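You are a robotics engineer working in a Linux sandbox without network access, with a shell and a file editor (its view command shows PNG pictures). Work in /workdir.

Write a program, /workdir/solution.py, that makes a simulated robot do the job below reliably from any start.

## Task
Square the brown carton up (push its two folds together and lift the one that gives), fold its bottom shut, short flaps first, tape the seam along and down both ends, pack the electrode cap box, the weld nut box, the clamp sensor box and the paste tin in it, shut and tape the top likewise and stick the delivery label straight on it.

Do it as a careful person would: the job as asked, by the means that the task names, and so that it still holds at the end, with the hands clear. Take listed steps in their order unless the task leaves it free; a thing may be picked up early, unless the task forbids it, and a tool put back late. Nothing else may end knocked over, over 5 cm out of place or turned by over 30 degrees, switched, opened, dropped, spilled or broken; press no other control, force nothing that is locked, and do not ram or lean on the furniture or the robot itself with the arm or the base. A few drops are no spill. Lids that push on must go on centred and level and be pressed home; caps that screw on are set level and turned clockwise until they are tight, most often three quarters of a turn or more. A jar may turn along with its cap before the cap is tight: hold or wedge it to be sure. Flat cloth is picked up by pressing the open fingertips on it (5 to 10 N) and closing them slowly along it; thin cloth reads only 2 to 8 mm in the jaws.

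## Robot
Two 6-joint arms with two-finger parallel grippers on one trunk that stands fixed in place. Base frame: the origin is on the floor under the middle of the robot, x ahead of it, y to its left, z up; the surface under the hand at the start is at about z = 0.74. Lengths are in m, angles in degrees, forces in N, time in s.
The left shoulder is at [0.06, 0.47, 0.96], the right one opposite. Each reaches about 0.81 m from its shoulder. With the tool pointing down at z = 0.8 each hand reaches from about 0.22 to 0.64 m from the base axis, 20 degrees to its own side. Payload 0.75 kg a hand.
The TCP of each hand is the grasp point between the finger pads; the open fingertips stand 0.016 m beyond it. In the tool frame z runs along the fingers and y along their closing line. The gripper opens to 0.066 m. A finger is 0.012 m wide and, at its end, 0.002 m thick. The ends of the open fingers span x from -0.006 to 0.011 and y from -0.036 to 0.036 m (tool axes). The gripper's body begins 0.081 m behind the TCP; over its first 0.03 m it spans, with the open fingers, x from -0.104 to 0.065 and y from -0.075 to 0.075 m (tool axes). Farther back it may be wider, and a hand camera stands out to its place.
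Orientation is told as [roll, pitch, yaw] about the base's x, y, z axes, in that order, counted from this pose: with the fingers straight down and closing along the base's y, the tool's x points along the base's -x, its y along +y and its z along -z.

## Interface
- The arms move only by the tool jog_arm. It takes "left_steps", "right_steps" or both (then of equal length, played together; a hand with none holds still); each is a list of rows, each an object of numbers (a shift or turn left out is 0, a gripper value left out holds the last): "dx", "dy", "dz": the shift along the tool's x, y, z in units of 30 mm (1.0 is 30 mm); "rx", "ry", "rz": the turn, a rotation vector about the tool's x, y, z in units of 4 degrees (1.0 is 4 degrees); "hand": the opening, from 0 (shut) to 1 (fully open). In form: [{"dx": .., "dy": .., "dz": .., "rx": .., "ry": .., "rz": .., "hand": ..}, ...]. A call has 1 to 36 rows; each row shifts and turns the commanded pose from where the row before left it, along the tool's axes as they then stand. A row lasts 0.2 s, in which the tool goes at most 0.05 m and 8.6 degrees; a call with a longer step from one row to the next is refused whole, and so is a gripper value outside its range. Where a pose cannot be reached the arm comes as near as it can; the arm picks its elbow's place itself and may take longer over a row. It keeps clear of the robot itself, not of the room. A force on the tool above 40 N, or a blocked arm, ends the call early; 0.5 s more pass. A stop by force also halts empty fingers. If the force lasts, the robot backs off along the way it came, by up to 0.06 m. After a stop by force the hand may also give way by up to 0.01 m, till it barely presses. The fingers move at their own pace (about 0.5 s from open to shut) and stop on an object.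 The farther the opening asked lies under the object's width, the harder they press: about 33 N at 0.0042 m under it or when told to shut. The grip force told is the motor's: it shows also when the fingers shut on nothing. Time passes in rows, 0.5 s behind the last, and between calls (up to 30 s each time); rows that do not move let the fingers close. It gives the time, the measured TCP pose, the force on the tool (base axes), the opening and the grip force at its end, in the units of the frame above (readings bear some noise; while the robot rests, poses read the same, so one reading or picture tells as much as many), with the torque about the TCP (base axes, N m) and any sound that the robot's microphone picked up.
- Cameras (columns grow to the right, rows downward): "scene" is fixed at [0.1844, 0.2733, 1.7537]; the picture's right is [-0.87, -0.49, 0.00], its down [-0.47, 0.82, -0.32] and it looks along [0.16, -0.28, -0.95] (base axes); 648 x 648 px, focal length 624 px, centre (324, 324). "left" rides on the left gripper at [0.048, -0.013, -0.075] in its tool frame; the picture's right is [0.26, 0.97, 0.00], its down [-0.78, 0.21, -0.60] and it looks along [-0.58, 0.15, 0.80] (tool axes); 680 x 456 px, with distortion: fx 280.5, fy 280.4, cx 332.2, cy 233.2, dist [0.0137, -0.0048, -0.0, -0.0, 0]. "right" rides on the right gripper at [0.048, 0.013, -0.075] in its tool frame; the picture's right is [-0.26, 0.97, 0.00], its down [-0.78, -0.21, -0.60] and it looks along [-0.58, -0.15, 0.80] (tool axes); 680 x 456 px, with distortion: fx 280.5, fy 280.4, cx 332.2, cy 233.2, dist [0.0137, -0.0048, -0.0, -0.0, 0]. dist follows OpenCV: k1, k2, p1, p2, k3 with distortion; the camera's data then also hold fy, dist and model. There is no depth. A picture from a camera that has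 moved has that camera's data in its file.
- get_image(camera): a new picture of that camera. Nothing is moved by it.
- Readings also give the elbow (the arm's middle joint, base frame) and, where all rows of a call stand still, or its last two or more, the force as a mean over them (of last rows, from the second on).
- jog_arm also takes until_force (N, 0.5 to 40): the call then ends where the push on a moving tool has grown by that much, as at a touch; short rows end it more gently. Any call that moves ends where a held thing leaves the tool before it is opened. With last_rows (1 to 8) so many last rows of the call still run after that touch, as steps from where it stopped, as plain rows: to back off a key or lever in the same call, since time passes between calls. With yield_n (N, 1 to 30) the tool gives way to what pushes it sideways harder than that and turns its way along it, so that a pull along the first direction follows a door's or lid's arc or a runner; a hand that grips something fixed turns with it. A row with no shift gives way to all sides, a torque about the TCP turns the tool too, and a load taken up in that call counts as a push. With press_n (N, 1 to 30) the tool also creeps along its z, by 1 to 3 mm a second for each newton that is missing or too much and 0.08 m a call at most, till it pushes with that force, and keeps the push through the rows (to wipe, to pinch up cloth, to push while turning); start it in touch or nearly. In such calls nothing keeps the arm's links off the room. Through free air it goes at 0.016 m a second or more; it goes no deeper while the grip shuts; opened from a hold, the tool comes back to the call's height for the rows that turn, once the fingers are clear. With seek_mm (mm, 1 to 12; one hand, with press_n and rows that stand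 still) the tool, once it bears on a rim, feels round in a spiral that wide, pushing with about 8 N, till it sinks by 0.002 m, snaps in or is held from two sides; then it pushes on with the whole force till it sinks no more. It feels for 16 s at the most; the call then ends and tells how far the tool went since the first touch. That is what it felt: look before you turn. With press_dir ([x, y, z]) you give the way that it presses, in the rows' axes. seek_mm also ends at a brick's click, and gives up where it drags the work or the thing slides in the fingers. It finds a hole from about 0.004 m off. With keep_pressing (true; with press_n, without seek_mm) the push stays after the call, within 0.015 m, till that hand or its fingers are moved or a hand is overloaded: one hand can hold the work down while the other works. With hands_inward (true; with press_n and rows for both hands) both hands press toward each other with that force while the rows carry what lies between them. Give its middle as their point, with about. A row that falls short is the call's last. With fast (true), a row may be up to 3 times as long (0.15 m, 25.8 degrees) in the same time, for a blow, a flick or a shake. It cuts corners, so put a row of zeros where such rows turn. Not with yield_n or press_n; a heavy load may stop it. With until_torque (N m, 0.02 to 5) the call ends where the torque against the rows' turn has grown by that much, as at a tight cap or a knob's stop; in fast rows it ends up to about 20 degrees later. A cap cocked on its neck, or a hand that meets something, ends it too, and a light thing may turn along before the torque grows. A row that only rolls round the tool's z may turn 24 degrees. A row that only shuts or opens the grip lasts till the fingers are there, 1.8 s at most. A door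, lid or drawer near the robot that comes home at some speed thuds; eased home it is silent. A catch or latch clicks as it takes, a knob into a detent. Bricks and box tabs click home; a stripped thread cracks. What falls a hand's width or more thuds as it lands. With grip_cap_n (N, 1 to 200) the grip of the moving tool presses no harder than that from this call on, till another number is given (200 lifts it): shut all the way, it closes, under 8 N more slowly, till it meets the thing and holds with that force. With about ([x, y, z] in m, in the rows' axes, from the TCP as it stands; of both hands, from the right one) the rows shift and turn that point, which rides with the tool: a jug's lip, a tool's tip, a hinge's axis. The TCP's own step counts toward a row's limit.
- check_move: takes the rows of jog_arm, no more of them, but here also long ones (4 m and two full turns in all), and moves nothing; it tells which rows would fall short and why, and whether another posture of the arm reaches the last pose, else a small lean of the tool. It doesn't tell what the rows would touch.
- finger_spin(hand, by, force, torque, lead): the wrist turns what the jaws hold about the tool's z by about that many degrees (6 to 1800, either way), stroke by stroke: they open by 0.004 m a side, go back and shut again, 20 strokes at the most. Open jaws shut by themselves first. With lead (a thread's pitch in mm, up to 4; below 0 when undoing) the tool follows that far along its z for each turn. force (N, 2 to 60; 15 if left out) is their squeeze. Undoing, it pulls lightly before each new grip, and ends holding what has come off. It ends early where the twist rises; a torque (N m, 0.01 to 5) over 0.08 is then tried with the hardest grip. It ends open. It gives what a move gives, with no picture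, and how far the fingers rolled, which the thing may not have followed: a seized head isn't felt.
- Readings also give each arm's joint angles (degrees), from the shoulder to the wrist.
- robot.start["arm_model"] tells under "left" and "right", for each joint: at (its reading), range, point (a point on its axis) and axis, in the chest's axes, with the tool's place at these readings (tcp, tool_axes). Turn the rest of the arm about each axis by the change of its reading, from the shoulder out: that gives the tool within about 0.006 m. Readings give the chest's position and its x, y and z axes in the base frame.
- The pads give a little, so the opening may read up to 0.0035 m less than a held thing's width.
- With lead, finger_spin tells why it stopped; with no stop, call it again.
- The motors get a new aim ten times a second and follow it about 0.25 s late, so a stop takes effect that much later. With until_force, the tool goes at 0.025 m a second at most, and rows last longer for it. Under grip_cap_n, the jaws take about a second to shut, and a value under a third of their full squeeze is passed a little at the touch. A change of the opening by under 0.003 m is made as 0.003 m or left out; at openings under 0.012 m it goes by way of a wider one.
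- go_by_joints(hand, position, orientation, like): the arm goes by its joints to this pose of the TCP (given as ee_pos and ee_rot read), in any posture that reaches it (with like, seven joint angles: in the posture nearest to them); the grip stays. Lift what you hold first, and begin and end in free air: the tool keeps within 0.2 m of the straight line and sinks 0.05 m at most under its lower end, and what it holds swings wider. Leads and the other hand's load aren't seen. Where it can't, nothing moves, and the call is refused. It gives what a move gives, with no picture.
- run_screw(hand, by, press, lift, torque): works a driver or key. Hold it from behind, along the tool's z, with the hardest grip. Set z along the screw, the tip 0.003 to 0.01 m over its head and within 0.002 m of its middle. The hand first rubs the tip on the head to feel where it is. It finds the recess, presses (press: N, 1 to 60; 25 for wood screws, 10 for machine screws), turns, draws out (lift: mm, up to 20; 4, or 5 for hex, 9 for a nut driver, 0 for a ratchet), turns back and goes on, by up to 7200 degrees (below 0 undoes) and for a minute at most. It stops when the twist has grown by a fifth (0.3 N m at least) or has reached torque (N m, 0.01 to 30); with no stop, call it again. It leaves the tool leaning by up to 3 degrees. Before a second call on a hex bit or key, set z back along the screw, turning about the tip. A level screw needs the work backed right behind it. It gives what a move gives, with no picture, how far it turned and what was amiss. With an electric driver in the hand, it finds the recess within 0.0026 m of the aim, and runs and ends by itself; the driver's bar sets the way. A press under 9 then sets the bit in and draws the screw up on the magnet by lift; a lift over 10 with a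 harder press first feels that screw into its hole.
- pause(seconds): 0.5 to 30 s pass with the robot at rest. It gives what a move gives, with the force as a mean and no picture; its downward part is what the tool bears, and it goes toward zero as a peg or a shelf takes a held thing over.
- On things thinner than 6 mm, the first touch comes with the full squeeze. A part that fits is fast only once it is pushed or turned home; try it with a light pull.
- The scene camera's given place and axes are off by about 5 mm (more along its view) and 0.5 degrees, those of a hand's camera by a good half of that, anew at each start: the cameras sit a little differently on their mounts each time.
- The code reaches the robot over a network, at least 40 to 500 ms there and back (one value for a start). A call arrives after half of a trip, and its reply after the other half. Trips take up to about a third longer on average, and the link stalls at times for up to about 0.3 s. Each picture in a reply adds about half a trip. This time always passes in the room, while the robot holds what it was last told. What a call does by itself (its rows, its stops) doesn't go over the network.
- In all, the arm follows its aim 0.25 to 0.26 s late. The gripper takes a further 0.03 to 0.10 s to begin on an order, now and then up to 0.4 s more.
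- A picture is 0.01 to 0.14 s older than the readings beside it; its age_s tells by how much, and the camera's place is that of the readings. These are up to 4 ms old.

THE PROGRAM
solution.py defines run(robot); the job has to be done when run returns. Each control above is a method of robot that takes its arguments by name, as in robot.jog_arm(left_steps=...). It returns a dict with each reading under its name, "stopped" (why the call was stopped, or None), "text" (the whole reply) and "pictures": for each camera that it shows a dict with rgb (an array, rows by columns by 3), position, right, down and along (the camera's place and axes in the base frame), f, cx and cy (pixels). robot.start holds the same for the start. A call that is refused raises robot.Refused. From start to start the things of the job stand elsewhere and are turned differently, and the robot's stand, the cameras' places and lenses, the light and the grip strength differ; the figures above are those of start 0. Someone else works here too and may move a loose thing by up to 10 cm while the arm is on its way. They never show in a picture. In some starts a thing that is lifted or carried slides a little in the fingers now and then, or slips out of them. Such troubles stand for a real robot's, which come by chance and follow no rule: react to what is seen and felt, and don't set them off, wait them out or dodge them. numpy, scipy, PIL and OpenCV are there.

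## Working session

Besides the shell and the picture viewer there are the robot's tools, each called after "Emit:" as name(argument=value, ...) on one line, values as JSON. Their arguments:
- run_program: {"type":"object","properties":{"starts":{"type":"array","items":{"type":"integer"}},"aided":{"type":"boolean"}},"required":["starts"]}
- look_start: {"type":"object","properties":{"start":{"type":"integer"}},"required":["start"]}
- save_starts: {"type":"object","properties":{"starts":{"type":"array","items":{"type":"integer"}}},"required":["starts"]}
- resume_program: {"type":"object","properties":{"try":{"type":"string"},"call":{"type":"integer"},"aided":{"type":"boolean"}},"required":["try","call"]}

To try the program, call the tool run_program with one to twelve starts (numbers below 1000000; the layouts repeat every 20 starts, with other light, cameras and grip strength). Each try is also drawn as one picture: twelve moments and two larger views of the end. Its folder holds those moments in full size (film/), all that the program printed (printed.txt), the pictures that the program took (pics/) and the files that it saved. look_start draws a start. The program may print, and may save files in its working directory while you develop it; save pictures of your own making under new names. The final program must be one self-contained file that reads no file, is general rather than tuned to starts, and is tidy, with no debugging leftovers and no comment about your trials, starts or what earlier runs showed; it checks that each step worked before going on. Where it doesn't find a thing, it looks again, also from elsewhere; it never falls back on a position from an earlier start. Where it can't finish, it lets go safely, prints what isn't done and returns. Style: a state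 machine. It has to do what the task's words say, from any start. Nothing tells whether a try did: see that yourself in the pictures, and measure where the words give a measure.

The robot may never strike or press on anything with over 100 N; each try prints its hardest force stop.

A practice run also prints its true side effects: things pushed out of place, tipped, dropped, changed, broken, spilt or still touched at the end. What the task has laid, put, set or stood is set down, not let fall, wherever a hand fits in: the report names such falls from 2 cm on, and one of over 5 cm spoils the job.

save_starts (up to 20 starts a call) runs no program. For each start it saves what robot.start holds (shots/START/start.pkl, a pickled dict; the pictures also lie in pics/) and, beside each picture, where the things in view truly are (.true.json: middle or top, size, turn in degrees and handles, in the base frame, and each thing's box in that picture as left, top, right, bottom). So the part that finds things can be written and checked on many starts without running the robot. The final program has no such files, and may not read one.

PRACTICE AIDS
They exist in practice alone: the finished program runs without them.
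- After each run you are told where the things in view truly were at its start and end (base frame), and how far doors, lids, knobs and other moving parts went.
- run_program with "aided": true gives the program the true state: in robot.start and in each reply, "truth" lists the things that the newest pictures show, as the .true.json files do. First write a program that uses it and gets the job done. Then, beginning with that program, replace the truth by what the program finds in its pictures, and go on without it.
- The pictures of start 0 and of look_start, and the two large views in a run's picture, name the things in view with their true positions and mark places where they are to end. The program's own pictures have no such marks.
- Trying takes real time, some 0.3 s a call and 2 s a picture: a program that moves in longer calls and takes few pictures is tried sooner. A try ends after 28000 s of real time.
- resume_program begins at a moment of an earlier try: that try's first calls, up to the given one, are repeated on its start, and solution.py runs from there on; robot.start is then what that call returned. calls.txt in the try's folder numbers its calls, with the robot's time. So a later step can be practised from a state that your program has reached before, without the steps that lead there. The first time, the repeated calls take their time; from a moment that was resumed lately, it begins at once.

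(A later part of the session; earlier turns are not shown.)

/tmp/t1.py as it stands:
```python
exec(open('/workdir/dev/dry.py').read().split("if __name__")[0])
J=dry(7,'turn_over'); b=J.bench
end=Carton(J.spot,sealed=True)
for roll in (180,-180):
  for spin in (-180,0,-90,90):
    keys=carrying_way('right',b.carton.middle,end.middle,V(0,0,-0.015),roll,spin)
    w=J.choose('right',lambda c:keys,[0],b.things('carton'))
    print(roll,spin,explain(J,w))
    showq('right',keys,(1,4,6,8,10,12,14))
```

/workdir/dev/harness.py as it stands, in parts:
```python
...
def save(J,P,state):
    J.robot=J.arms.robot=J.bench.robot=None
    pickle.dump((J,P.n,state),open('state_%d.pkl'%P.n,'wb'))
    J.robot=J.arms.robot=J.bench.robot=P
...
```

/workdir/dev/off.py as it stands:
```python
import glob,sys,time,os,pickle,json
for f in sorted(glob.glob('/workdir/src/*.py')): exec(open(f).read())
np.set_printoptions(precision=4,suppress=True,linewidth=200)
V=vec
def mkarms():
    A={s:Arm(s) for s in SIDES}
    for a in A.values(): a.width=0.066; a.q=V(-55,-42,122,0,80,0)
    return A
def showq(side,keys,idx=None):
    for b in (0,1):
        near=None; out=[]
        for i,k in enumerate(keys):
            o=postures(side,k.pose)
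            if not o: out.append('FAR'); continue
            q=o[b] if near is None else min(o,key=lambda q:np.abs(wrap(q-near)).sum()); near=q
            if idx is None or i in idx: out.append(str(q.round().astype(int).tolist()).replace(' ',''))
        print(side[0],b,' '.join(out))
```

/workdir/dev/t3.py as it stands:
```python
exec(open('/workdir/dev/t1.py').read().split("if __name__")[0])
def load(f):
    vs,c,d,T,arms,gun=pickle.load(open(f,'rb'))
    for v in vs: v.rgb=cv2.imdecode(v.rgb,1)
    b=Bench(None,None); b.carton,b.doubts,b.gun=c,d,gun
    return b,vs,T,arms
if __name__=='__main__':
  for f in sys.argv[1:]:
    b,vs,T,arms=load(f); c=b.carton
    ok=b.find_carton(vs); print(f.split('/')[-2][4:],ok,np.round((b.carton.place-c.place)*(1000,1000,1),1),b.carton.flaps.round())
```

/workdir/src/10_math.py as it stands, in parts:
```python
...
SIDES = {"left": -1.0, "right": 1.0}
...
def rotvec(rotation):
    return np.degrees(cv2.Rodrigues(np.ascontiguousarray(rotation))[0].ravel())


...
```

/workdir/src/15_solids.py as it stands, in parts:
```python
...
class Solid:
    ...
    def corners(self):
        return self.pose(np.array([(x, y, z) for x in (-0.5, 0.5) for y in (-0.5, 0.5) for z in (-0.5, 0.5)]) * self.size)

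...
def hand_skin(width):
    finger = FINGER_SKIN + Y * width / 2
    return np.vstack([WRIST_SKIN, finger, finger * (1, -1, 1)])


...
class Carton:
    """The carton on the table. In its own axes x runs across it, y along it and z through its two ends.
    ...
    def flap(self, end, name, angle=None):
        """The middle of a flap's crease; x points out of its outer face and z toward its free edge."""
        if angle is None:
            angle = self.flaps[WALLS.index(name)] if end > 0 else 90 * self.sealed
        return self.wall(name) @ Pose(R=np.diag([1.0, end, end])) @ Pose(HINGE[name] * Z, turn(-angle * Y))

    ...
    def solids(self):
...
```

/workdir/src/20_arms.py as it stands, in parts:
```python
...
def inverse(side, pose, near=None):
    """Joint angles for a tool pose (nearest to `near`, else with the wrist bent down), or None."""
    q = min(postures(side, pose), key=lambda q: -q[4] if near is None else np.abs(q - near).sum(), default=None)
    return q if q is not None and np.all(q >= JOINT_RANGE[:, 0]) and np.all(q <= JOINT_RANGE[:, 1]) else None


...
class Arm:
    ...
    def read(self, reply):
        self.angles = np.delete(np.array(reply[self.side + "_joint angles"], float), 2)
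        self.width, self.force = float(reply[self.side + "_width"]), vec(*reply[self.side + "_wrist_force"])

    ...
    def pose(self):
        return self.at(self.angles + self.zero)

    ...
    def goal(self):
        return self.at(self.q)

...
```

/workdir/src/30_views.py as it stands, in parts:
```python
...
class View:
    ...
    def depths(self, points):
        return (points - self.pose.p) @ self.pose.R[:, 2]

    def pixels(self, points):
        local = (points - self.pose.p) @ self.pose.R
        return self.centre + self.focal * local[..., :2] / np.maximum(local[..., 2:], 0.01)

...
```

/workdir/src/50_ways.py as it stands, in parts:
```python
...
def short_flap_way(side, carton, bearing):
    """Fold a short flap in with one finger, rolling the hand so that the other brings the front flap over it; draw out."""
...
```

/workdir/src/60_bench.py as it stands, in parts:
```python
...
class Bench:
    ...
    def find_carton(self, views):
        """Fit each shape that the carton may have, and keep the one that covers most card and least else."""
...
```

View /workdir/v/a.png

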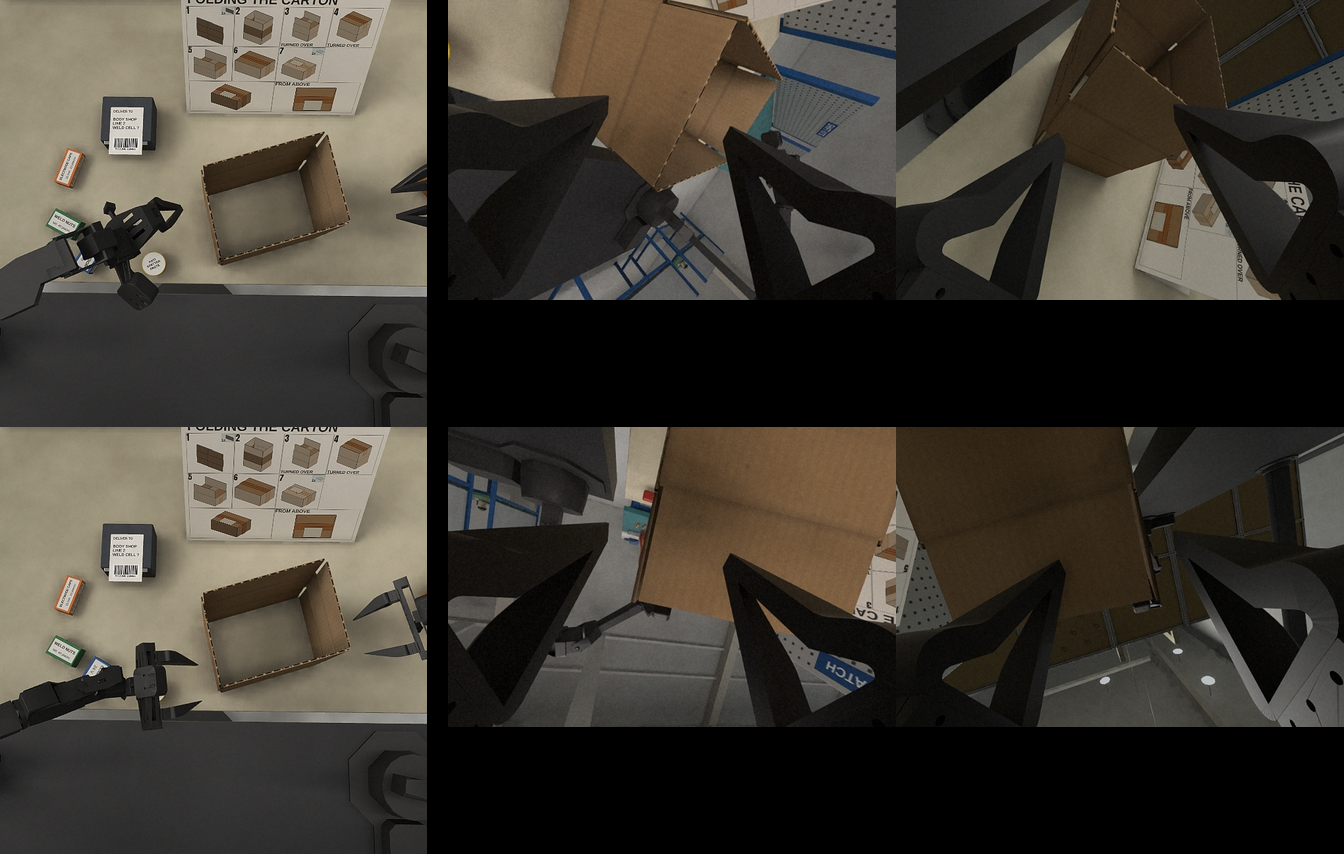

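```bash
cd /workdir; cat dev/pv.py | cut -c1-220; sed -n 66,160p src/15_solids.py
```

```text
import sys
exec(open('/workdir/dev/t3.py').read().split("if __name__=='__main__':\n  for")[0])
from PIL import Image
ims=[]
for a in sys.argv[1:]:
    f,_,idx=a.partition(':')
    b,vs,T,arms=load('/workdir/runs/'+f+'.pkl')
    for i in (map(int,idx) if idx else range(len(vs))): ims.append(vs[i].rgb)
M=np.zeros((456*((len(ims)+1)//2),1360,3),np.uint8)
for k,im in enumerate(ims):
    if im.shape[0]>456: im=im[100:556]
    M[k//2*456:k//2*456+456,k%2*680:k%2*680+im.shape[1]]=im
Image.fromarray(M).save('/workdir/v/a.png')


def hand_skin(width):
    finger = FINGER_SKIN + Y * width / 2
    return np.vstack([WRIST_SKIN, finger, finger * (1, -1, 1)])


def hand_solids(width):
    return WRIST_PARTS + [span((-0.012, 0.016), (-width / 2 - 0.014, width / 2 + 0.014), (-0.025, 0.016)),
                          span((-0.018, 0.026), (-width / 2 - 0.034, width / 2 + 0.034), (-0.081, -0.025))]


# ---------------------------------------------------------------- the carton's shape

LENGTH, WIDTH, HEIGHT, CARD = 0.24, 0.17, 0.101, 0.004
FLAT = 2.5
WALLS = ("front", "right", "back", "left")
HINGE = {"front": 0.0505, "back": 0.0505, "left": 0.047, "right": 0.047}
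FLAP = {"front": 0.087, "back": 0.087, "left": 0.086, "right": 0.086}
HALF_LENGTH, HALF_WIDTH, HALF_HEIGHT = LENGTH / 2 + CARD, WIDTH / 2 + CARD, HEIGHT / 2 + CARD / 2


class Carton:
    """The carton on the table. In its own axes x runs across it, y along it and z through its two ends.

    `place` is (x, y, yaw) of its middle. Lying, its +z end faces the robot. `spread` is the angle between
    the front and the left wall: 0 when flat, 90 when square. `flaps` holds the angles of the flaps at the
    +z end, 0 when open and 90 when shut; `sealed` tells whether the other end is shut.
    """

    def __init__(self, place, lying=False, spread=90.0, sealed=False, flaps=(0, 0, 0, 0)):
        self.place, self.lying, self.spread, self.sealed = np.array(place, float), lying, spread, sealed
        self.flaps = np.array(flaps, float)
        rise = CARD + WIDTH / 2 * sind(spread) if lying else HALF_HEIGHT if sealed else HINGE["front"] + FLAP["front"]
        self.middle = level((*place[:2], TABLE + rise), place[2])
        self.pose = self.middle @ Pose(R=turn(-90 * lying * Y))

    def changed(self, **changes):
        return Carton(**{name: changes.get(name, getattr(self, name)) for name in ("place", "lying", "spread", "sealed", "flaps")})

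    def fold(self, name):
        """A fold between two walls, named by the wall that follows it."""
        across = WIDTH / 2 * vec(sind(self.spread), -cosd(self.spread), 0)
        x, y = {"front": (-1, 1), "right": (-1, -1), "back": (1, -1), "left": (1, 1)}[name]
        return x * across + y * LENGTH / 2 * Y

    def wall(self, name):
        """The middle of a wall; x points out of the carton."""
        start, end = self.fold(name), self.fold(WALLS[(WALLS.index(name) + 1) % 4])
        R = axes_zy(Z, end - start)
        return self.pose @ Pose((start + end) / 2 + R[:, 0] * CARD / 2, R)

    def underside(self):
        """The level pose of the wall on which it lies."""
        return Pose((*self.wall("front").p[:2], TABLE), self.middle.R)

    def opened(self, underside, spread):
        """The carton as it would lie on that underside."""
        return self.changed(place=(*underside(0, -WIDTH / 2 * cosd(spread), 0)[:2], place_of(underside)[2]), spread=spread)

    def flap(self, end, name, angle=None):
        """The middle of a flap's crease; x points out of its outer face and z toward its free edge."""
        if angle is None:
            angle = self.flaps[WALLS.index(name)] if end > 0 else 90 * self.sealed
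        return self.wall(name) @ Pose(R=np.diag([1.0, end, end])) @ Pose(HINGE[name] * Z, turn(-angle * Y))

    def label_place(self, along):
        """Where the label is to be: on the near long flap, in line with the seam, so far from its middle."""
        return self.pose @ level((-0.041, along, HALF_HEIGHT), -90)

    def is_flat(self):
        return bool(self.spread < 6)

    def way_out(self):
        """The shift that takes it out from under the robot's beam, if it lies there."""
        depth = BEAM_FRONT - np.vstack(self.pieces())[:, 0].min()
        return (depth + 0.015) * (depth > 0) * X

    def holds(self, point):
        return self.sealed and np.all(np.abs(self.pose.inverse()(point)) < (HALF_WIDTH, HALF_LENGTH, HALF_HEIGHT))

    def short_flaps_in(self):
        return min(self.flaps[1], self.flaps[3]) > 68

    def solids(self):
        panels = []
        for name in WALLS:
            long = name in ("front", "back")
            panels.append(Solid(self.wall(name), (CARD, LENGTH if long else WIDTH, HEIGHT)))
            panels += [Solid(self.flap(end, name) @ Pose(FLAP[name] / 2 * Z), (CARD, LENGTH if long else WIDTH - 0.006, FLAP[name]))
                       for end in (1, -1)]
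        return panels

    def pieces(self):
        return [panel.corners() for panel in self.solids()]
```

```bash
cd /workdir; cat src/60_bench.py | sed -n 1,175p
```

```text
# ---------------------------------------------------------------- what lies on the bench

class Bench:
    """What the cameras have shown of the things on the table."""

    def __init__(self, robot, arms):
        self.robot, self.arms = robot, arms
        self.errors, self.tones = {}, {}
        self.carton = self.gun = self.label = None
        self.items = packing_list()
        self.fixtures, self.feeder, self.doubts, self.edges = [BACK_WALL], [], [], None

    def picture(self, camera):
        picture = self.robot.get_image(camera=camera)["pictures"][camera]
        view = View(camera, picture, self.arms[camera].angles if camera in SIDES else None)
        if self.errors:
            view.correct(self.errors[camera])
            view.table = self.tones[camera]
        return view

    def pictures(self, *cameras):
        return [self.picture(camera) for camera in ("scene", *cameras)]

    def calibrate(self, views):
        """Find the errors of the arms and cameras from overlapping views. Gives the landmarks seen."""
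        places, sightings = landmarks(views)
        if len(places) < 100:
            raise Failed("the pictures have too little in common")
        errors, places, agreeing = adjust(views, places, sightings)
        self.errors = dict(zip(CAMERAS, errors))
        for camera in CAMERAS:
            own = [view for view in views if view.camera == camera]
            self.tones[camera] = table_tone(own)
            for view in own:
                view.table = self.tones[camera]
        for side in SIDES:
            self.arms[side].recalibrate(self.errors[side][:6], self.errors[side][6:9])
        return places[~np.isnan(places[:, 0])]

    def things(self, *without):
        """The solids of all that stands on the table."""
        solids = self.fixtures + self.feeder
        if "items" not in without:
            solids += [item.solid() for item in self.items if item.pose and item not in without]
        if self.carton and "carton" not in without:
            solids += self.carton.solids()
        if self.gun and "gun" not in without:
            solids += [part.moved(self.gun) for part in GUN_PARTS]
        if self.label and "label" not in without:
            solids.append(Solid(self.label, LABEL_SIZE))
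        return solids

    def dropped(self, thing, pose):
        """Note that a thing has fallen from a pose, and is to be looked for under it."""
        if isinstance(thing, Item):
            thing.pose = thing.resting(place_of(pose))
        else:
            self.gun = gun_resting(place_of(pose))

    def find_table(self, views):
        """The table's edges, as the least and greatest x and y at which its tone shows."""
        ground = np.moveaxis(np.mgrid[0.1:0.7:0.005, -1.1:0.8:0.005, TABLE:TABLE + 1][..., 0], 0, -1)
        bare = np.zeros(ground.shape[:2], bool)
        for view in views:
            tone = sample(tones(view), np.where(view.depths(ground)[..., None] > 0.05, view.pixels(ground), -9)) - view.table
            bare |= (np.linalg.norm(tone[..., :2], axis=-1) < 0.05) & (tone[..., 2] > -0.6)
        top = ground[bare.mean(1) > 0.2][:, bare.mean(0) > 0.2, :2].reshape(-1, 2)
        if len(top):
            self.edges = top.min(0), top.max(0)
        return len(top) > 0

    def inset(self, points):
        """How far all the points are inside the table's edges."""
        return min((points[:, :2] - self.edges[0]).min(), (self.edges[1] - points[:, :2]).min())

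    def find_leaflet(self, spots):
        """The leaning leaflet, as the plane on which most of the high landmarks lie."""
        spots = spots[(spots[:, 2] > TABLE + 0.09) & (spots[:, 2] < TABLE + 0.28) & (spots[:, 0] > 0.4) & (spots[:, 1] < 0.15)]
        best = (0, None, None)
        for yaw in range(-30, 31, 2):
            R = turn(yaw * Z) @ turn(LEAFLET_LEAN * Y)
            local = (spots - TABLE * Z) @ R
            near = np.abs(local[:, 0] - local[:, :1]) < 0.005
            if len(spots) and near.sum(1).max() > best[0]:
                best = (near.sum(1).max(), R, local[near[near.sum(1).argmax()]])
        count, R, local = best
        if count < 15:
            return False
        depth, (low, high) = np.median(local[:, 0]), np.percentile(local[:, 1], (2, 98))
        slack = max(LEAFLET_WIDTH - (high - low), 0.02) * 0.6
        foot = Pose(TABLE * Z + level((0, 0, 0), heading(R[:, 0]))(depth / cosd(LEAFLET_LEAN) * X), R)
        self.fixtures.append(span((0, 0.2), (low - slack, high + slack), (0, LEAFLET_HEIGHT)).moved(foot))
        return True

    def find_item(self, item, views):
        """An item is known by its white label and the colour round it; only the tin's thin rim calls for a label brighter than the table."""
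        for white in ("white", "shaded white") if item.round else ("shaded white", "white"):
            place = locate(views, white, item.label, place_of(item.pose), [0] if item.round else range(0, 180, 10), 0.1, item.colour)
            if place is not None:
                item.pose = item.resting(place)
                return True
        return False

    def find_gun(self, views):
        place = locate(views, "red", lambda place: gun_pieces(gun_resting(place)), place_of(self.gun), range(0, 360, 8), 0.5, reach=0.012)
        if place is not None:
            self.gun = gun_resting(place)
        return place is not None

    def find_label(self, views):
        place = locate(views, "white", lambda place: [Solid(label_resting(place), LABEL_SIZE).corners()], place_of(self.label),
                       range(-90, 90, 6), 0.6)
        if place is not None:
            self.label = label_resting(place)
            self.feeder = [FEEDER.moved(self.label)]
        return place is not None

    def find_flat_carton(self, views):
        flat = Carton((0, 0, 0), lying=True, spread=FLAT)
        place = locate(views, "card", lambda place: flat.changed(place=place).pieces(), self.carton and self.carton.place,
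                       range(-60, 61, 4), 0.5, reach=0.012)
        if place is not None:
            self.carton = flat.changed(place=place)
        return place is not None

    def expect(self, carton, *otherwise):
        """Note how the carton should be after a move, and how else it may be till it is seen again."""
        self.carton, self.doubts = carton, list(otherwise)

    def find_carton(self, views):
        """Fit each shape that the carton may have, and keep the one that covers most card and least else."""
        def fitted(carton, place):
            def shaped(values):
                return carton.changed(place=values[:3], spread=values[3], flaps=values[4:])

            doubt = [0.01, 0.01, 4, 0.5 if carton.sealed else 6] + [0.1 if carton.lying else 6] * 4
            values, shares = fit(views, "card", lambda values: shaped(values).pieces(), [*place, carton.spread, *carton.flaps], doubt, 0.02)
            return np.sort(shares)[-2:].mean(), shaped(values)

        def searched(carton):
            yaws = carton.place[2] + np.arange(-40, 41, 5)
            place, _ = search(views[0], "card", lambda place: carton.changed(place=place).pieces(), carton.place, 0.16, yaws, cell=0.004)
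            return carton.place if place is None else place

        guesses = [self.carton] + self.doubts
        found = [fitted(guess, guess.place) for guess in guesses]
        if max(share for share, _ in found) < 0.85:
            found += [fitted(guess, searched(guess)) for guess in guesses]
        share, carton = max(found, key=lambda option: sum(coverage(view, "card", option[1].pieces()) for view in views))
        if share > 0.6:
            self.expect(carton)
        return share > 0.6

    def find_grip(self, views, grip):
        """The right tool's pose in the axes of the gun that it holds, which was `grip`; None if the views do not show it."""
        def shifted(values):
            return grip @ Pose(values[:3], turn(values[3:]))

        def pieces(values):
            return gun_pieces(self.arms.right.pose @ shifted(values).inverse(), True)

        found = [fit(views, "gun", pieces, (0, 0, 0, 0, droop, 0), (0.005, 0.002, 0.003, 1, 5, 1.5), 0.02) for droop in (0, 14, 28, 42)]
        values, shares = max(found, key=lambda option: option[1].sum())
        return shifted(values) if shares.max() > 0.45 else None

    def find_label_grip(self, views, grip):
        """The left tool's pose in the axes of the label that it holds, which was `grip`; None if the views do not show it."""
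        def slid(values):
            return Pose(LABEL_PINCH + (*values[:2], 0), turn(values[2] * Z)) @ Pose(-LABEL_PINCH)

        def pieces(values):
            label = tipped(self.arms.left.pose @ grip.inverse() @ slid(values), values[3]) @ Pose(R=turn(values[4] * X))
            return [Solid(label, LABEL_SIZE).corners()]
```

```bash
cd /workdir; sed -n 40,66p src/15_solids.py; sed -n 1,30p dev/t3.py | cut -c1-200; cat > dev/t28.py <<'EOF'
exec(open('/workdir/dev/t1.py').read().split("if __name__")[0])
for spread in (90,85,95):
  c=Carton((0.372,-0.193,17),spread=spread)
  for side in SIDES:
    for bearing in (0,5,10,15):
        keys=short_flap_way(side,c,SIDES[side]*bearing)[0]
        out=[]
        for k in keys[:16:2]:
            f=c.flap(1,'front',0); P=f.inverse()(k.pose(hand_skin(0.066)))
            m=(np.abs(P[:,1])<0.125)&(P[:,2]<0.09)&(P[:,0]>-0.025)
            out.append('%4.0f'%(1000*(P[m,0].min()-0.002)) if m.any() else '   -')
        print(spread,side,bearing,*out)
EOF
python dev/t28.py
```

```text
        self.axes = np.array([s.pose.R for s in solids]).reshape(-1, 3, 3)
        self.halves = np.array([s.size / 2 for s in solids]).reshape(-1, 1, 3)

    def distance(self, points, horizon=0.06):
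        """The least distance from the points to a solid: below zero inside one, and `horizon` at the most."""
        middle = points.mean(0)
        radius = np.linalg.norm(points - middle, axis=1).max()
        near = self.distances(middle[None], slice(None))[:, 0] < radius + horizon
        return min(horizon, float(self.distances(points, near).min())) if near.any() else horizon

    def distances(self, points, chosen):
        over = np.abs((points - self.middles[chosen, None]) @ self.axes[chosen]) - self.halves[chosen]
        return np.linalg.norm(np.maximum(over, 0), axis=2) + np.minimum(over.max(2), 0)


WRIST_PARTS = [span((-0.026, 0.026), (-0.075, 0.075), (-0.112, -0.081)),
               span((0.026, 0.066), (-0.03, 0.03), (-0.112, -0.078)),
               span((-0.107, -0.026), (-0.022, 0.022), (-0.13, -0.081)),
               span((-0.045, 0.035), (-0.036, 0.036), (-0.22, -0.112))]
WRIST_SKIN = np.vstack([part.skin(0.02) for part in WRIST_PARTS])
FINGER_SKIN = np.array([(x * (1 + 22 * back), y * (0.003 + 0.38 * back), 0.016 - back)
                        for back in np.linspace(0, 0.09, 8) for x in (-0.006, 0.009) for y in (0, 1)])
FOREARM_PART = span((-0.032, 0.032), (-0.036, 0.036), (-0.33, 0))
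FOREARM_SKIN = FOREARM_PART.skin(0.04)
BEAM_FRONT = 0.173
FURNITURE = [span((-0.5, 1.2), (-1.2, 1.2), (0.5, TABLE)), span((-0.5, BEAM_FRONT), (-0.7, 0.7), (0.5, 0.843))]

exec(open('/workdir/dev/t1.py').read().split("if __name__")[0])
def load(f):
    vs,c,d,T,arms,gun=pickle.load(open(f,'rb'))
    for v in vs: v.rgb=cv2.imdecode(v.rgb,1)
    b=Bench(None,None); b.carton,b.doubts,b.gun=c,d,gun
    return b,vs,T,arms
if __name__=='__main__':
  for f in sys.argv[1:]:
    b,vs,T,arms=load(f); c=b.carton
    ok=b.find_carton(vs); print(f.split('/')[-2][4:],ok,np.round((b.carton.place-c.place)*(1000,1000,1),1),b.carton.flaps.round())
90 left 0    -   12   12   12   12   12   12   12
90 left 5    -   12   11   10   10    9    9    9
90 left 10    -    -   10   10    8    8    8    8
90 left 15    -    -   10    8    8    5    5    5
90 right 0    -   12   12   12   12   12   12   12
90 right 5    -   12   11   10   10    9    9    9
90 right 10    -    -   10   10    8    8    8    8
90 right 15    -    -   10    8    8    5    5    5
85 left 0    -   12   13   14   15   15   15   15
85 left 5    -   12   12   12   12   12   12   12
85 left 10    -   12   11   10   10    9    9    9
85 left 15    -    -   12   10    8    8    8    8
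85 right 0    -   12   11   10   10    9    9    9
85 right 5    -    -   11   10    8    8    7    7
85 right 10    -    -   11    8    7    5    5    5
85 right 15    -    -    -    9    6    5    3    5
95 left 0    -   12   11   10   10    9    9    9
95 left 5    -    -   11   10    8    8    7    7
95 left 10    -    -   11    8    7    5    5    5
95 left 15    -    -    -    9    6    5    3    5
95 right 0    -   12   13   14   15   15   15   15
95 right 5    -   12   12   12   12   12   12   12
95 right 10    -   12   11   10   10    9    9    9
95 right 15    -    -   12   10    8    8    8    8
```

```bash
cd /workdir; cat > dev/ov.py <<'EOF'
import sys
exec(open('/workdir/dev/t3.py').read().split("if __name__=='__main__':\n  for")[0])
from PIL import Image
b,vs,T,arms=load('/workdir/runs/'+sys.argv[1]+'.pkl'); b.find_carton(vs); c=b.carton; print(c.place,c.spread,c.flaps)
ims=[]
for v in vs[1:]:
    im=np.clip(v.rgb.astype(float)*1.6,0,255).astype(np.uint8).copy()
    for so in c.solids():
        C=so.corners()
        for i in range(8):
            for j in range(i):
                if (np.abs(so.pose.inverse()(C[i])-so.pose.inverse()(C[j]))>1e-6).sum()==1:
                    P=np.linspace(C[i],C[j],12); 
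                    if v.depths(P).min()>0.02: cv2.polylines(im,[np.round(v.pixels(P)).astype(np.int32)],False,(0,255,0),1)
    q=v.angles+arms[v.camera].zero if hasattr(v,'angles') else None
    tool=arms[v.camera].pose
    for sy in (-1,1): cv2.circle(im,tuple(np.round(v.pixels(tool(np.array([[0.0025,sy*0.034,0.016]])))[0]).astype(int).tolist()),3,(255,0,0),-1)
    ims.append(im)
Image.fromarray(np.hstack(ims)).save('/workdir/v/a.png')
for s in SIDES: print(s,arms[s].zero.round(2),(arms[s].shift*1000).round(1),((arms[s].pose.p-arms[s].goal.p)*1000).round(1),rotvec((arms[s].goal.inverse()@arms[s].pose).R).round(1))
EOF
python dev/ov.py 119_start24/carton_158
```

```text
[ 0.3718 -0.1934 17.0012] 85.46840647812074 [ 0.0115  1.2699  1.1097 -1.1442]Traceback (most recent call last):
  File "/workdir/dev/ov.py", line 15, in <module>
    q=v.angles+arms[v.camera].zero if hasattr(v,'angles') else None
               ^^^^^^^^^^^^^^^^^^^
AttributeError: 'tuple' object has no attribute 'zero'
```

View /workdir/v/a.png

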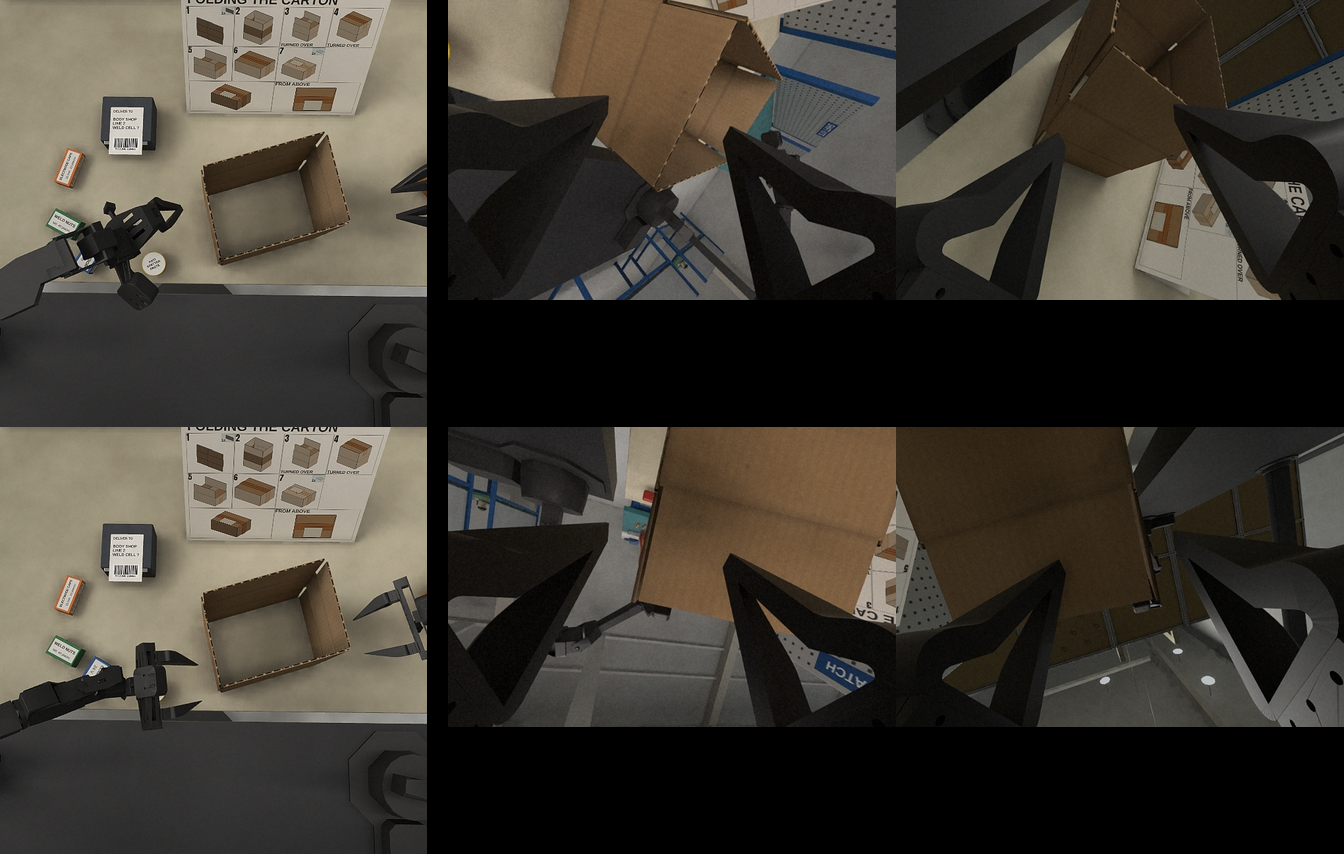

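```bash
cd /workdir; grep -n "pickle.dump" dev/harness.py | cut -c1-330; cat src/30_views.py | sed -n 1,146p
```

```text
44:                pickle.dump((vs,self.carton,self.doubts,dict(P.truth),{n:(self.arms[n].pose,self.arms[n].solids()) for n in SIDES},self.gun),open('%s_%d.pkl'%(name[5:],P.n),'wb'))
84:    pickle.dump((J,P.n,state),open('state_%d.pkl'%P.n,'wb'))


# ---------------------------------------------------------------- cameras and their calibration

CAMERAS = ("left", "right", "scene")
CAMERA_ON_TOOL = {side: Pose((0.048, s * 0.013, -0.075), axes_zx((-0.58, -s * 0.15, 0.80), vec(-s * 0.26, 0.97, 0)))
                  for side, s in SIDES.items()}
ARM_SPREAD = [1.0, 0.6, 0.6, 3.0, 2.0, 3.0] + [0.003] * 3
MOUNT_SPREAD = {camera: [0.007] * 3 + [0.6] * 3 if camera == "scene" else [0.003] * 3 + [0.3] * 3 for camera in CAMERAS}
WOBBLE = [0.0005] * 3 + [0.06] * 3


class View:
    """A picture freed of distortion. Its pose has x to the right, y downward and z along the line of sight."""

    def __init__(self, camera, picture, angles=None):
        self.camera, self.angles = camera, angles
        self.focal = vec(picture["f"], picture.get("fy", picture["f"]))
        self.centre = vec(picture["cx"], picture["cy"]) - 0.5
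        self.rgb = np.ascontiguousarray(picture["rgb"])
        if "dist" in picture:
            lens = np.column_stack([np.diag([*self.focal, 0])[:, :2], [*self.centre, 1]])
            self.rgb = cv2.undistort(self.rgb, lens, np.array(picture["dist"], float))
        self.size = np.array(self.rgb.shape[1::-1])
        self.told = self.pose = Pose(picture["position"], axes_zx(picture["along"], np.array(picture["right"])))
        self.table, self.maps = None, {}

    def correct(self, errors):
        """Allow for six joint zeros, the shift of the shoulder, and the shift and turn of the camera on its mount."""
        self.pose = self.told @ Pose(errors[9:12], turn(errors[12:]))
        if self.angles is not None:
            read, true = forward(self.camera, self.angles), forward(self.camera, self.angles + errors[:6])
            self.pose = true @ read.inverse() @ self.pose + errors[6:9]

    def depths(self, points):
        return (points - self.pose.p) @ self.pose.R[:, 2]

    def pixels(self, points):
        local = (points - self.pose.p) @ self.pose.R
        return self.centre + self.focal * local[..., :2] / np.maximum(local[..., 2:], 0.01)

    def rays(self, pixels):
        flat = (np.asarray(pixels, float) - self.centre) / self.focal
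        rays = np.concatenate([flat, np.ones_like(flat[..., :1])], -1) @ self.pose.R.T
        return rays / np.linalg.norm(rays, axis=-1, keepdims=True)

    def on_level(self, pixels, z):
        """Where the pixels' rays meet the level plane at height z."""
        rays = self.rays(pixels)
        return self.pose.p + rays * (z - self.pose.p[2]) / np.minimum(rays[..., 2:], -1e-3)

    def shows(self, pixels, border=4):
        return np.all((pixels > border) & (pixels < self.size - 1 - border), axis=-1)


def features(view):
    grey = cv2.cvtColor(view.rgb, cv2.COLOR_RGB2GRAY)
    lit = cv2.GaussianBlur(grey, (0, 0), 6) > 0.4 * np.percentile(grey, 85)
    mask = cv2.erode(lit.astype(np.uint8), np.ones((5, 5)))
    spots, looks = cv2.SIFT_create(2500, contrastThreshold=0.02).detectAndCompute(grey, mask)
    if looks is None:
        return np.zeros((0, 2)), np.zeros((0, 128), np.float32)
    return np.array([spot.pt for spot in spots]) - 0.25, np.sqrt(looks / looks.sum(1, keepdims=True))


def meeting_point(origins, rays):
    """The point nearest to some rays, and how widely they fan out."""
    across = np.eye(3) - rays[:, :, None] * rays[:, None, :]
    total = across.sum(0)
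    return np.linalg.solve(total + 1e-9 * np.eye(3), np.einsum("nij,nj->i", across, origins)), np.linalg.eigvalsh(total)[0]


def landmarks(views):
    """Spots seen in several views: their places, and rows of (view, landmark, column, row) for each sighting."""
    found = [features(view) for view in views]
    links = []
    first = np.cumsum([0] + [len(pixels) for pixels, _ in found])
    for i, j in zip(*np.triu_indices(len(views), 1)):
        if min(len(found[i][0]), len(found[j][0])) < 12:
            continue
        pairs = np.array([(a.queryIdx, a.trainIdx) for a, b in cv2.BFMatcher().knnMatch(found[i][1], found[j][1], k=2)
                          if a.distance < 0.75 * b.distance])
        if len(pairs) >= 12:
            flat = [(found[k][0][pairs[:, n]] - views[k].centre) / views[k].focal for n, k in enumerate((i, j))]
            agree = cv2.findEssentialMat(*flat, np.eye(3), cv2.RANSAC, 0.999, 1 / 280)[1]
            if agree is not None and agree.sum() >= 12:
                links += list(pairs[agree.ravel() > 0] + first[[i, j]])
    links = np.array(links, int).reshape(-1, 2)
    groups = connected_components(sparse.coo_matrix((np.ones(len(links)), links.T), shape=(first[-1],) * 2))[1]
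    owners = np.repeat(np.arange(len(views)), np.diff(first))
    pixels = np.vstack([pixels for pixels, _ in found])
    places, sightings = [], []
    for group in np.flatnonzero(np.bincount(groups) >= 2):
        members = np.flatnonzero(groups == group)
        seen = [(views[owners[m]], pixels[m]) for m in members]
        place, fan = meeting_point(np.array([v.pose.p for v, _ in seen]), np.array([v.rays(px) for v, px in seen]))
        if (len(set(owners[members])) == len(members) and fan > 0.02 and norm(place - (0.5, 0, 0.85)) < 0.7
                and all(norm(v.pixels(place) - px) < 0.15 * v.focal[0] for v, px in seen)):
            sightings += [(owners[m], len(places), *pixels[m]) for m in members]
            places.append(place)
    return np.array(places).reshape(-1, 3), np.array(sightings).reshape(-1, 4)


def adjust(views, places, sightings, pinned=()):
    """Fit the arms' errors and the cameras' mounts so that all views agree on the landmarks.

    The heights of the `pinned` landmarks are known. Sets the views' poses; gives a row of errors for each
    of CAMERAS, the landmarks' places and, for each view, how many of its sightings agree.
    """
    seer, mark = sightings[:, :2].astype(int).T
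    owner = np.array([CAMERAS.index(view.camera) for view in views])
    focal, centre = np.array([v.focal for v in views])[seer], np.array([v.centre for v in views])[seer]
    loose = np.full(places.shape, 0.3)
    loose[list(pinned), 2] = 0.002
    spread = np.concatenate([*(ARM_SPREAD + MOUNT_SPREAD[camera] for camera in CAMERAS), WOBBLE * len(views), loose.ravel()])
    state = np.zeros(len(spread))
    errors = state[:45].reshape(-1, 15)
    wobble = state[45:-places.size].reshape(-1, 6)
    drift = state[-places.size:].reshape(-1, 3)
    columns = np.hstack([15 * owner[seer, None] + np.arange(15), 45 + 6 * seer[:, None] + np.arange(6),
                         45 + wobble.size + 3 * mark[:, None] + np.arange(3)])
    for tolerance in np.geomspace(20, 0.6, 18):
        effects = np.zeros((len(views), 6, 21))
        for view, own, shaken, effect in zip(views, errors[owner], wobble, effects):
            view.correct(own + np.r_[np.zeros(9), shaken])
            effect[:, 9:] = np.tile(np.kron(np.diag([1, np.pi / 180]), view.pose.R), 2)
            if view.angles is not None:
                _, points, axes = chain(view.camera, view.angles + own[:6])
                effect[:, :6] = np.radians(np.hstack([np.cross(axes, view.pose.p - points), axes]).T)
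                effect[:3, 6:9] = np.eye(3)
        axes = np.array([view.pose.R.T for view in views])[seer]
        offset = (places + drift)[mark] - np.array([view.pose.p for view in views])[seer]
        local = np.einsum("nij,nj->ni", axes, offset)
        depth = np.maximum(local[:, 2:], 0.05)
        miss = centre + focal * local[:, :2] / depth - sightings[:, 2:]
        by_place = (axes[:, :2] - (local[:, :2] / depth)[:, :, None] * axes[:, 2:]) * (focal / depth)[:, :, None]
        by_pose = np.concatenate([-by_place, np.cross(by_place, offset[:, None])], 2)
        weight = 2 / np.sqrt(1 + (miss ** 2).sum(1) / tolerance ** 2)
        slopes = np.concatenate([by_pose @ effects[seer], by_place], 2) * weight[:, None, None]
        system = sparse.csr_matrix((slopes.ravel(), np.repeat(columns, 2, 0).ravel(), np.arange(0, slopes.size + 1, 24)),
                                   shape=(miss.size, len(state)))
        state -= spsolve((system.T @ system + sparse.diags(spread ** -2)).tocsc(),
                         system.T @ (miss * weight[:, None]).ravel() + state / spread ** 2)
    agreeing = np.linalg.norm(miss, axis=1) < 1
    sure = np.bincount(mark, agreeing) >= np.maximum(np.bincount(mark) - 1, 3)
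    return errors, np.where(sure[:, None], places + drift, np.nan), np.bincount(seer, agreeing)
```

```bash
cd /workdir; sed -i 's/^    q=v.angles.*$//; s/tool=arms\[v.camera\].pose/tool=arms[v.camera][0]/; $d' dev/ov.py; python dev/ov.py 119_start24/carton_158; cat > /tmp/q.py <<'EOF'
exec(open('/workdir/dev/t1.py').read().split("if __name__")[0])
import glob,re
for d in sorted(glob.glob('/workdir/runs/11[39]_start*')):
    L=open(d+'/log.txt').read()
    m=re.findall(r'carton ok \((-?\d+),(-?\d+),(\S+)\) sp\d+ \[[^]]*\] \| \((-?\d+),(-?\d+),(\S+)\)',L)
    A=np.array(m,float); E=A[:,:3]-A[:,3:]
    n=re.findall(r'#(\d+) .* == clear',L)[0]
    J=pickle.load(open(d+'/state_%s.pkl'%n,'rb'))[0]; e=J.bench.errors
    print(d[-11:],np.median(E,0).round(1),'L',(e['left'][6:12]*1000).round().astype(int),e['left'][:6].round(1),'R',(e['right'][6:12]*1000).round().astype(int))
EOF
python /tmp/q.py
```

```text
[ 0.3718 -0.1934 17.0012] 85.46840647812074 [ 0.0115  1.2699  1.1097 -1.1442]
113_start20 [ 5.   0.  -0.1] L [-1  0  2 -3  2  3] [ 0.1  0.4 -0.4 -0.5 -0.8  1.6] R [-1  1 -4 -1 -3  1]
113_start21 [-4.   1.   0.3] L [ 1  3  1  0 -1  0] [-0.5  0.   0.3  1.1  1.8  0.1] R [-1 -4 -1  1  1  1]
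113_start23 [7.  4.  0.3] L [-1  1 -1 -1  1 -8] [ 1.3  0.2 -0.3 -4.9 -1.2  0.1] R [ 0  0  1  2 -3  0]
113_start25 [-1.  -2.  -0.5] L [-1  2  0  1  1  2] [-1.3 -0.3 -0.3  5.   0.  -1.1] R [ 0 -1  0 -2 -1 -3]
113_start28 [ 6.  -1.  -0.2] L [ 0 -3 -3 -2 -1  2] [ 0.7 -0.  -0.5 -2.6 -0.6 -0.4] R [-1  3  1  0  3  1]
113_start29 [-4.   1.   0.3] L [0 1 0 1 1 1] [ 0.   0.2 -0.2 -0.3  1.2  0.4] R [ 1 -1 -1 -1 -1  4]
113_start31 [ 1.   1.  -0.2] L [-1 -1  0 -2 -2 -3] [ 1.3  0.2 -0.1 -4.1 -0.7  5.4] R [ 0  1  1  2 -2 -3]
113_start33 [3.  1.  0.2] L [1 1 3 1 0 8] [-1.  -0.1  0.2  2.   0.2  0.6] R [-1 -1 -3  1  0  3]
113_start36 [3.  2.  0.2] L [ 2 -3  0  1 -1  0] [ 0.2 -0.2 -0.2 -2.7  2.2 -0.2] R [ 0  1  0  0  0 10]
113_start37 [ 1.   2.  -0.1] L [-3  1  0 -1 -3  2] [-0.2 -0.2  0.   0.7 -1.6 -2.1] R [ 2 -2 -1  1 -2 -6]
113_start38 [-1.   1.5  0.4] L [ 1  1  4  1 -5 -4] [-0.6  0.3  0.4  0.9  0.4  0.5] R [-1 -1 -3 -1 -3  7]
113_start39 [-2.   0.   0.3] L [ 1  1 -1 -2 -1 -6] [-0.9 -0.2  0.5  3.   0.7 -0.1] R [-1 -2  0  3 -1 -2]
119_start22 [2.  2.  0.1] L [ 0  0  0 -1  0  5] [ 0.2 -0.3 -0.  -1.1  0.2  2.1] R [-1 -1  0  1  1 -6]
119_start23 [7.  2.  0.3] L [-2  0  0 -1  1 -8] [ 1.2  0.2 -0.3 -4.9 -1.2  0.2] R [ 0  0 -1  1 -2  0]
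119_start24 [ 8.5 -1.5  0.2] L [ 0 -4 -2 -1  1  1] [ 1.3  0.1 -0.5 -4.6 -1.7 -2.5] R [ 0  2  1  0 -2 -5]
119_start25 [-2.  -2.  -0.3] L [-1  2  0  2  1  1] [-1.2 -0.3 -0.2  5.  -0.  -1. ] R [ 0 -1  0 -1 -1 -3]
119_start26 [ 2.  -1.   0.3] L [ 0  1  3 -3 -2 -7] [-0.1  0.1 -0.2  0.1  0.4 -1.6] R [-1 -1 -2  1  0 -3]
119_start27 [-3.   1.   0.1] L [ 0  1 -1  0 -4 -4] [-0.3  0.3  0.   0.7  0.7  0.1] R [-1 -2  1  2 -4 -4]
119_start30 [-2.  0.  0.] L [ 0  2 -1  3 -2  2] [ 0.8 -0.4 -0.1 -1.7  0.7  2.2] R [ 2 -1  0 -1 -1  2]
119_start31 [ 1.   1.  -0.1] L [-2 -2  0 -3 -3 -3] [ 1.2  0.2 -0.  -4.1 -0.7  5.3] R [ 0  1  1  2 -1 -3]
119_start32 [-2.   2.  -0.1] L [ 0 -1  2  2  2 -1] [ 1.   0.2  0.3 -3.6  0.3 -1.1] R [ 2  0 -4  0  0  0]
119_start33 [3.  1.  0.2] L [ 1  1  3  2 -1  9] [-1.  -0.1  0.3  2.   0.2  0.5] R [-2 -2 -3  1  0  3]
119_start34 [-2.  -2.  -0.2] L [-1  2  0  1 -1 -1] [-0.1  0.2 -0.4  1.7 -0.5  3.9] R [ 1 -1  0  0 -2  5]
119_start35 [ 0.  -3.  -0.4] L [ 1  1  1  2 -1 -1] [-0.4 -0.1 -0.1  1.7  0.1  1.9] R [-1  0  0  0 -1 -3]
```

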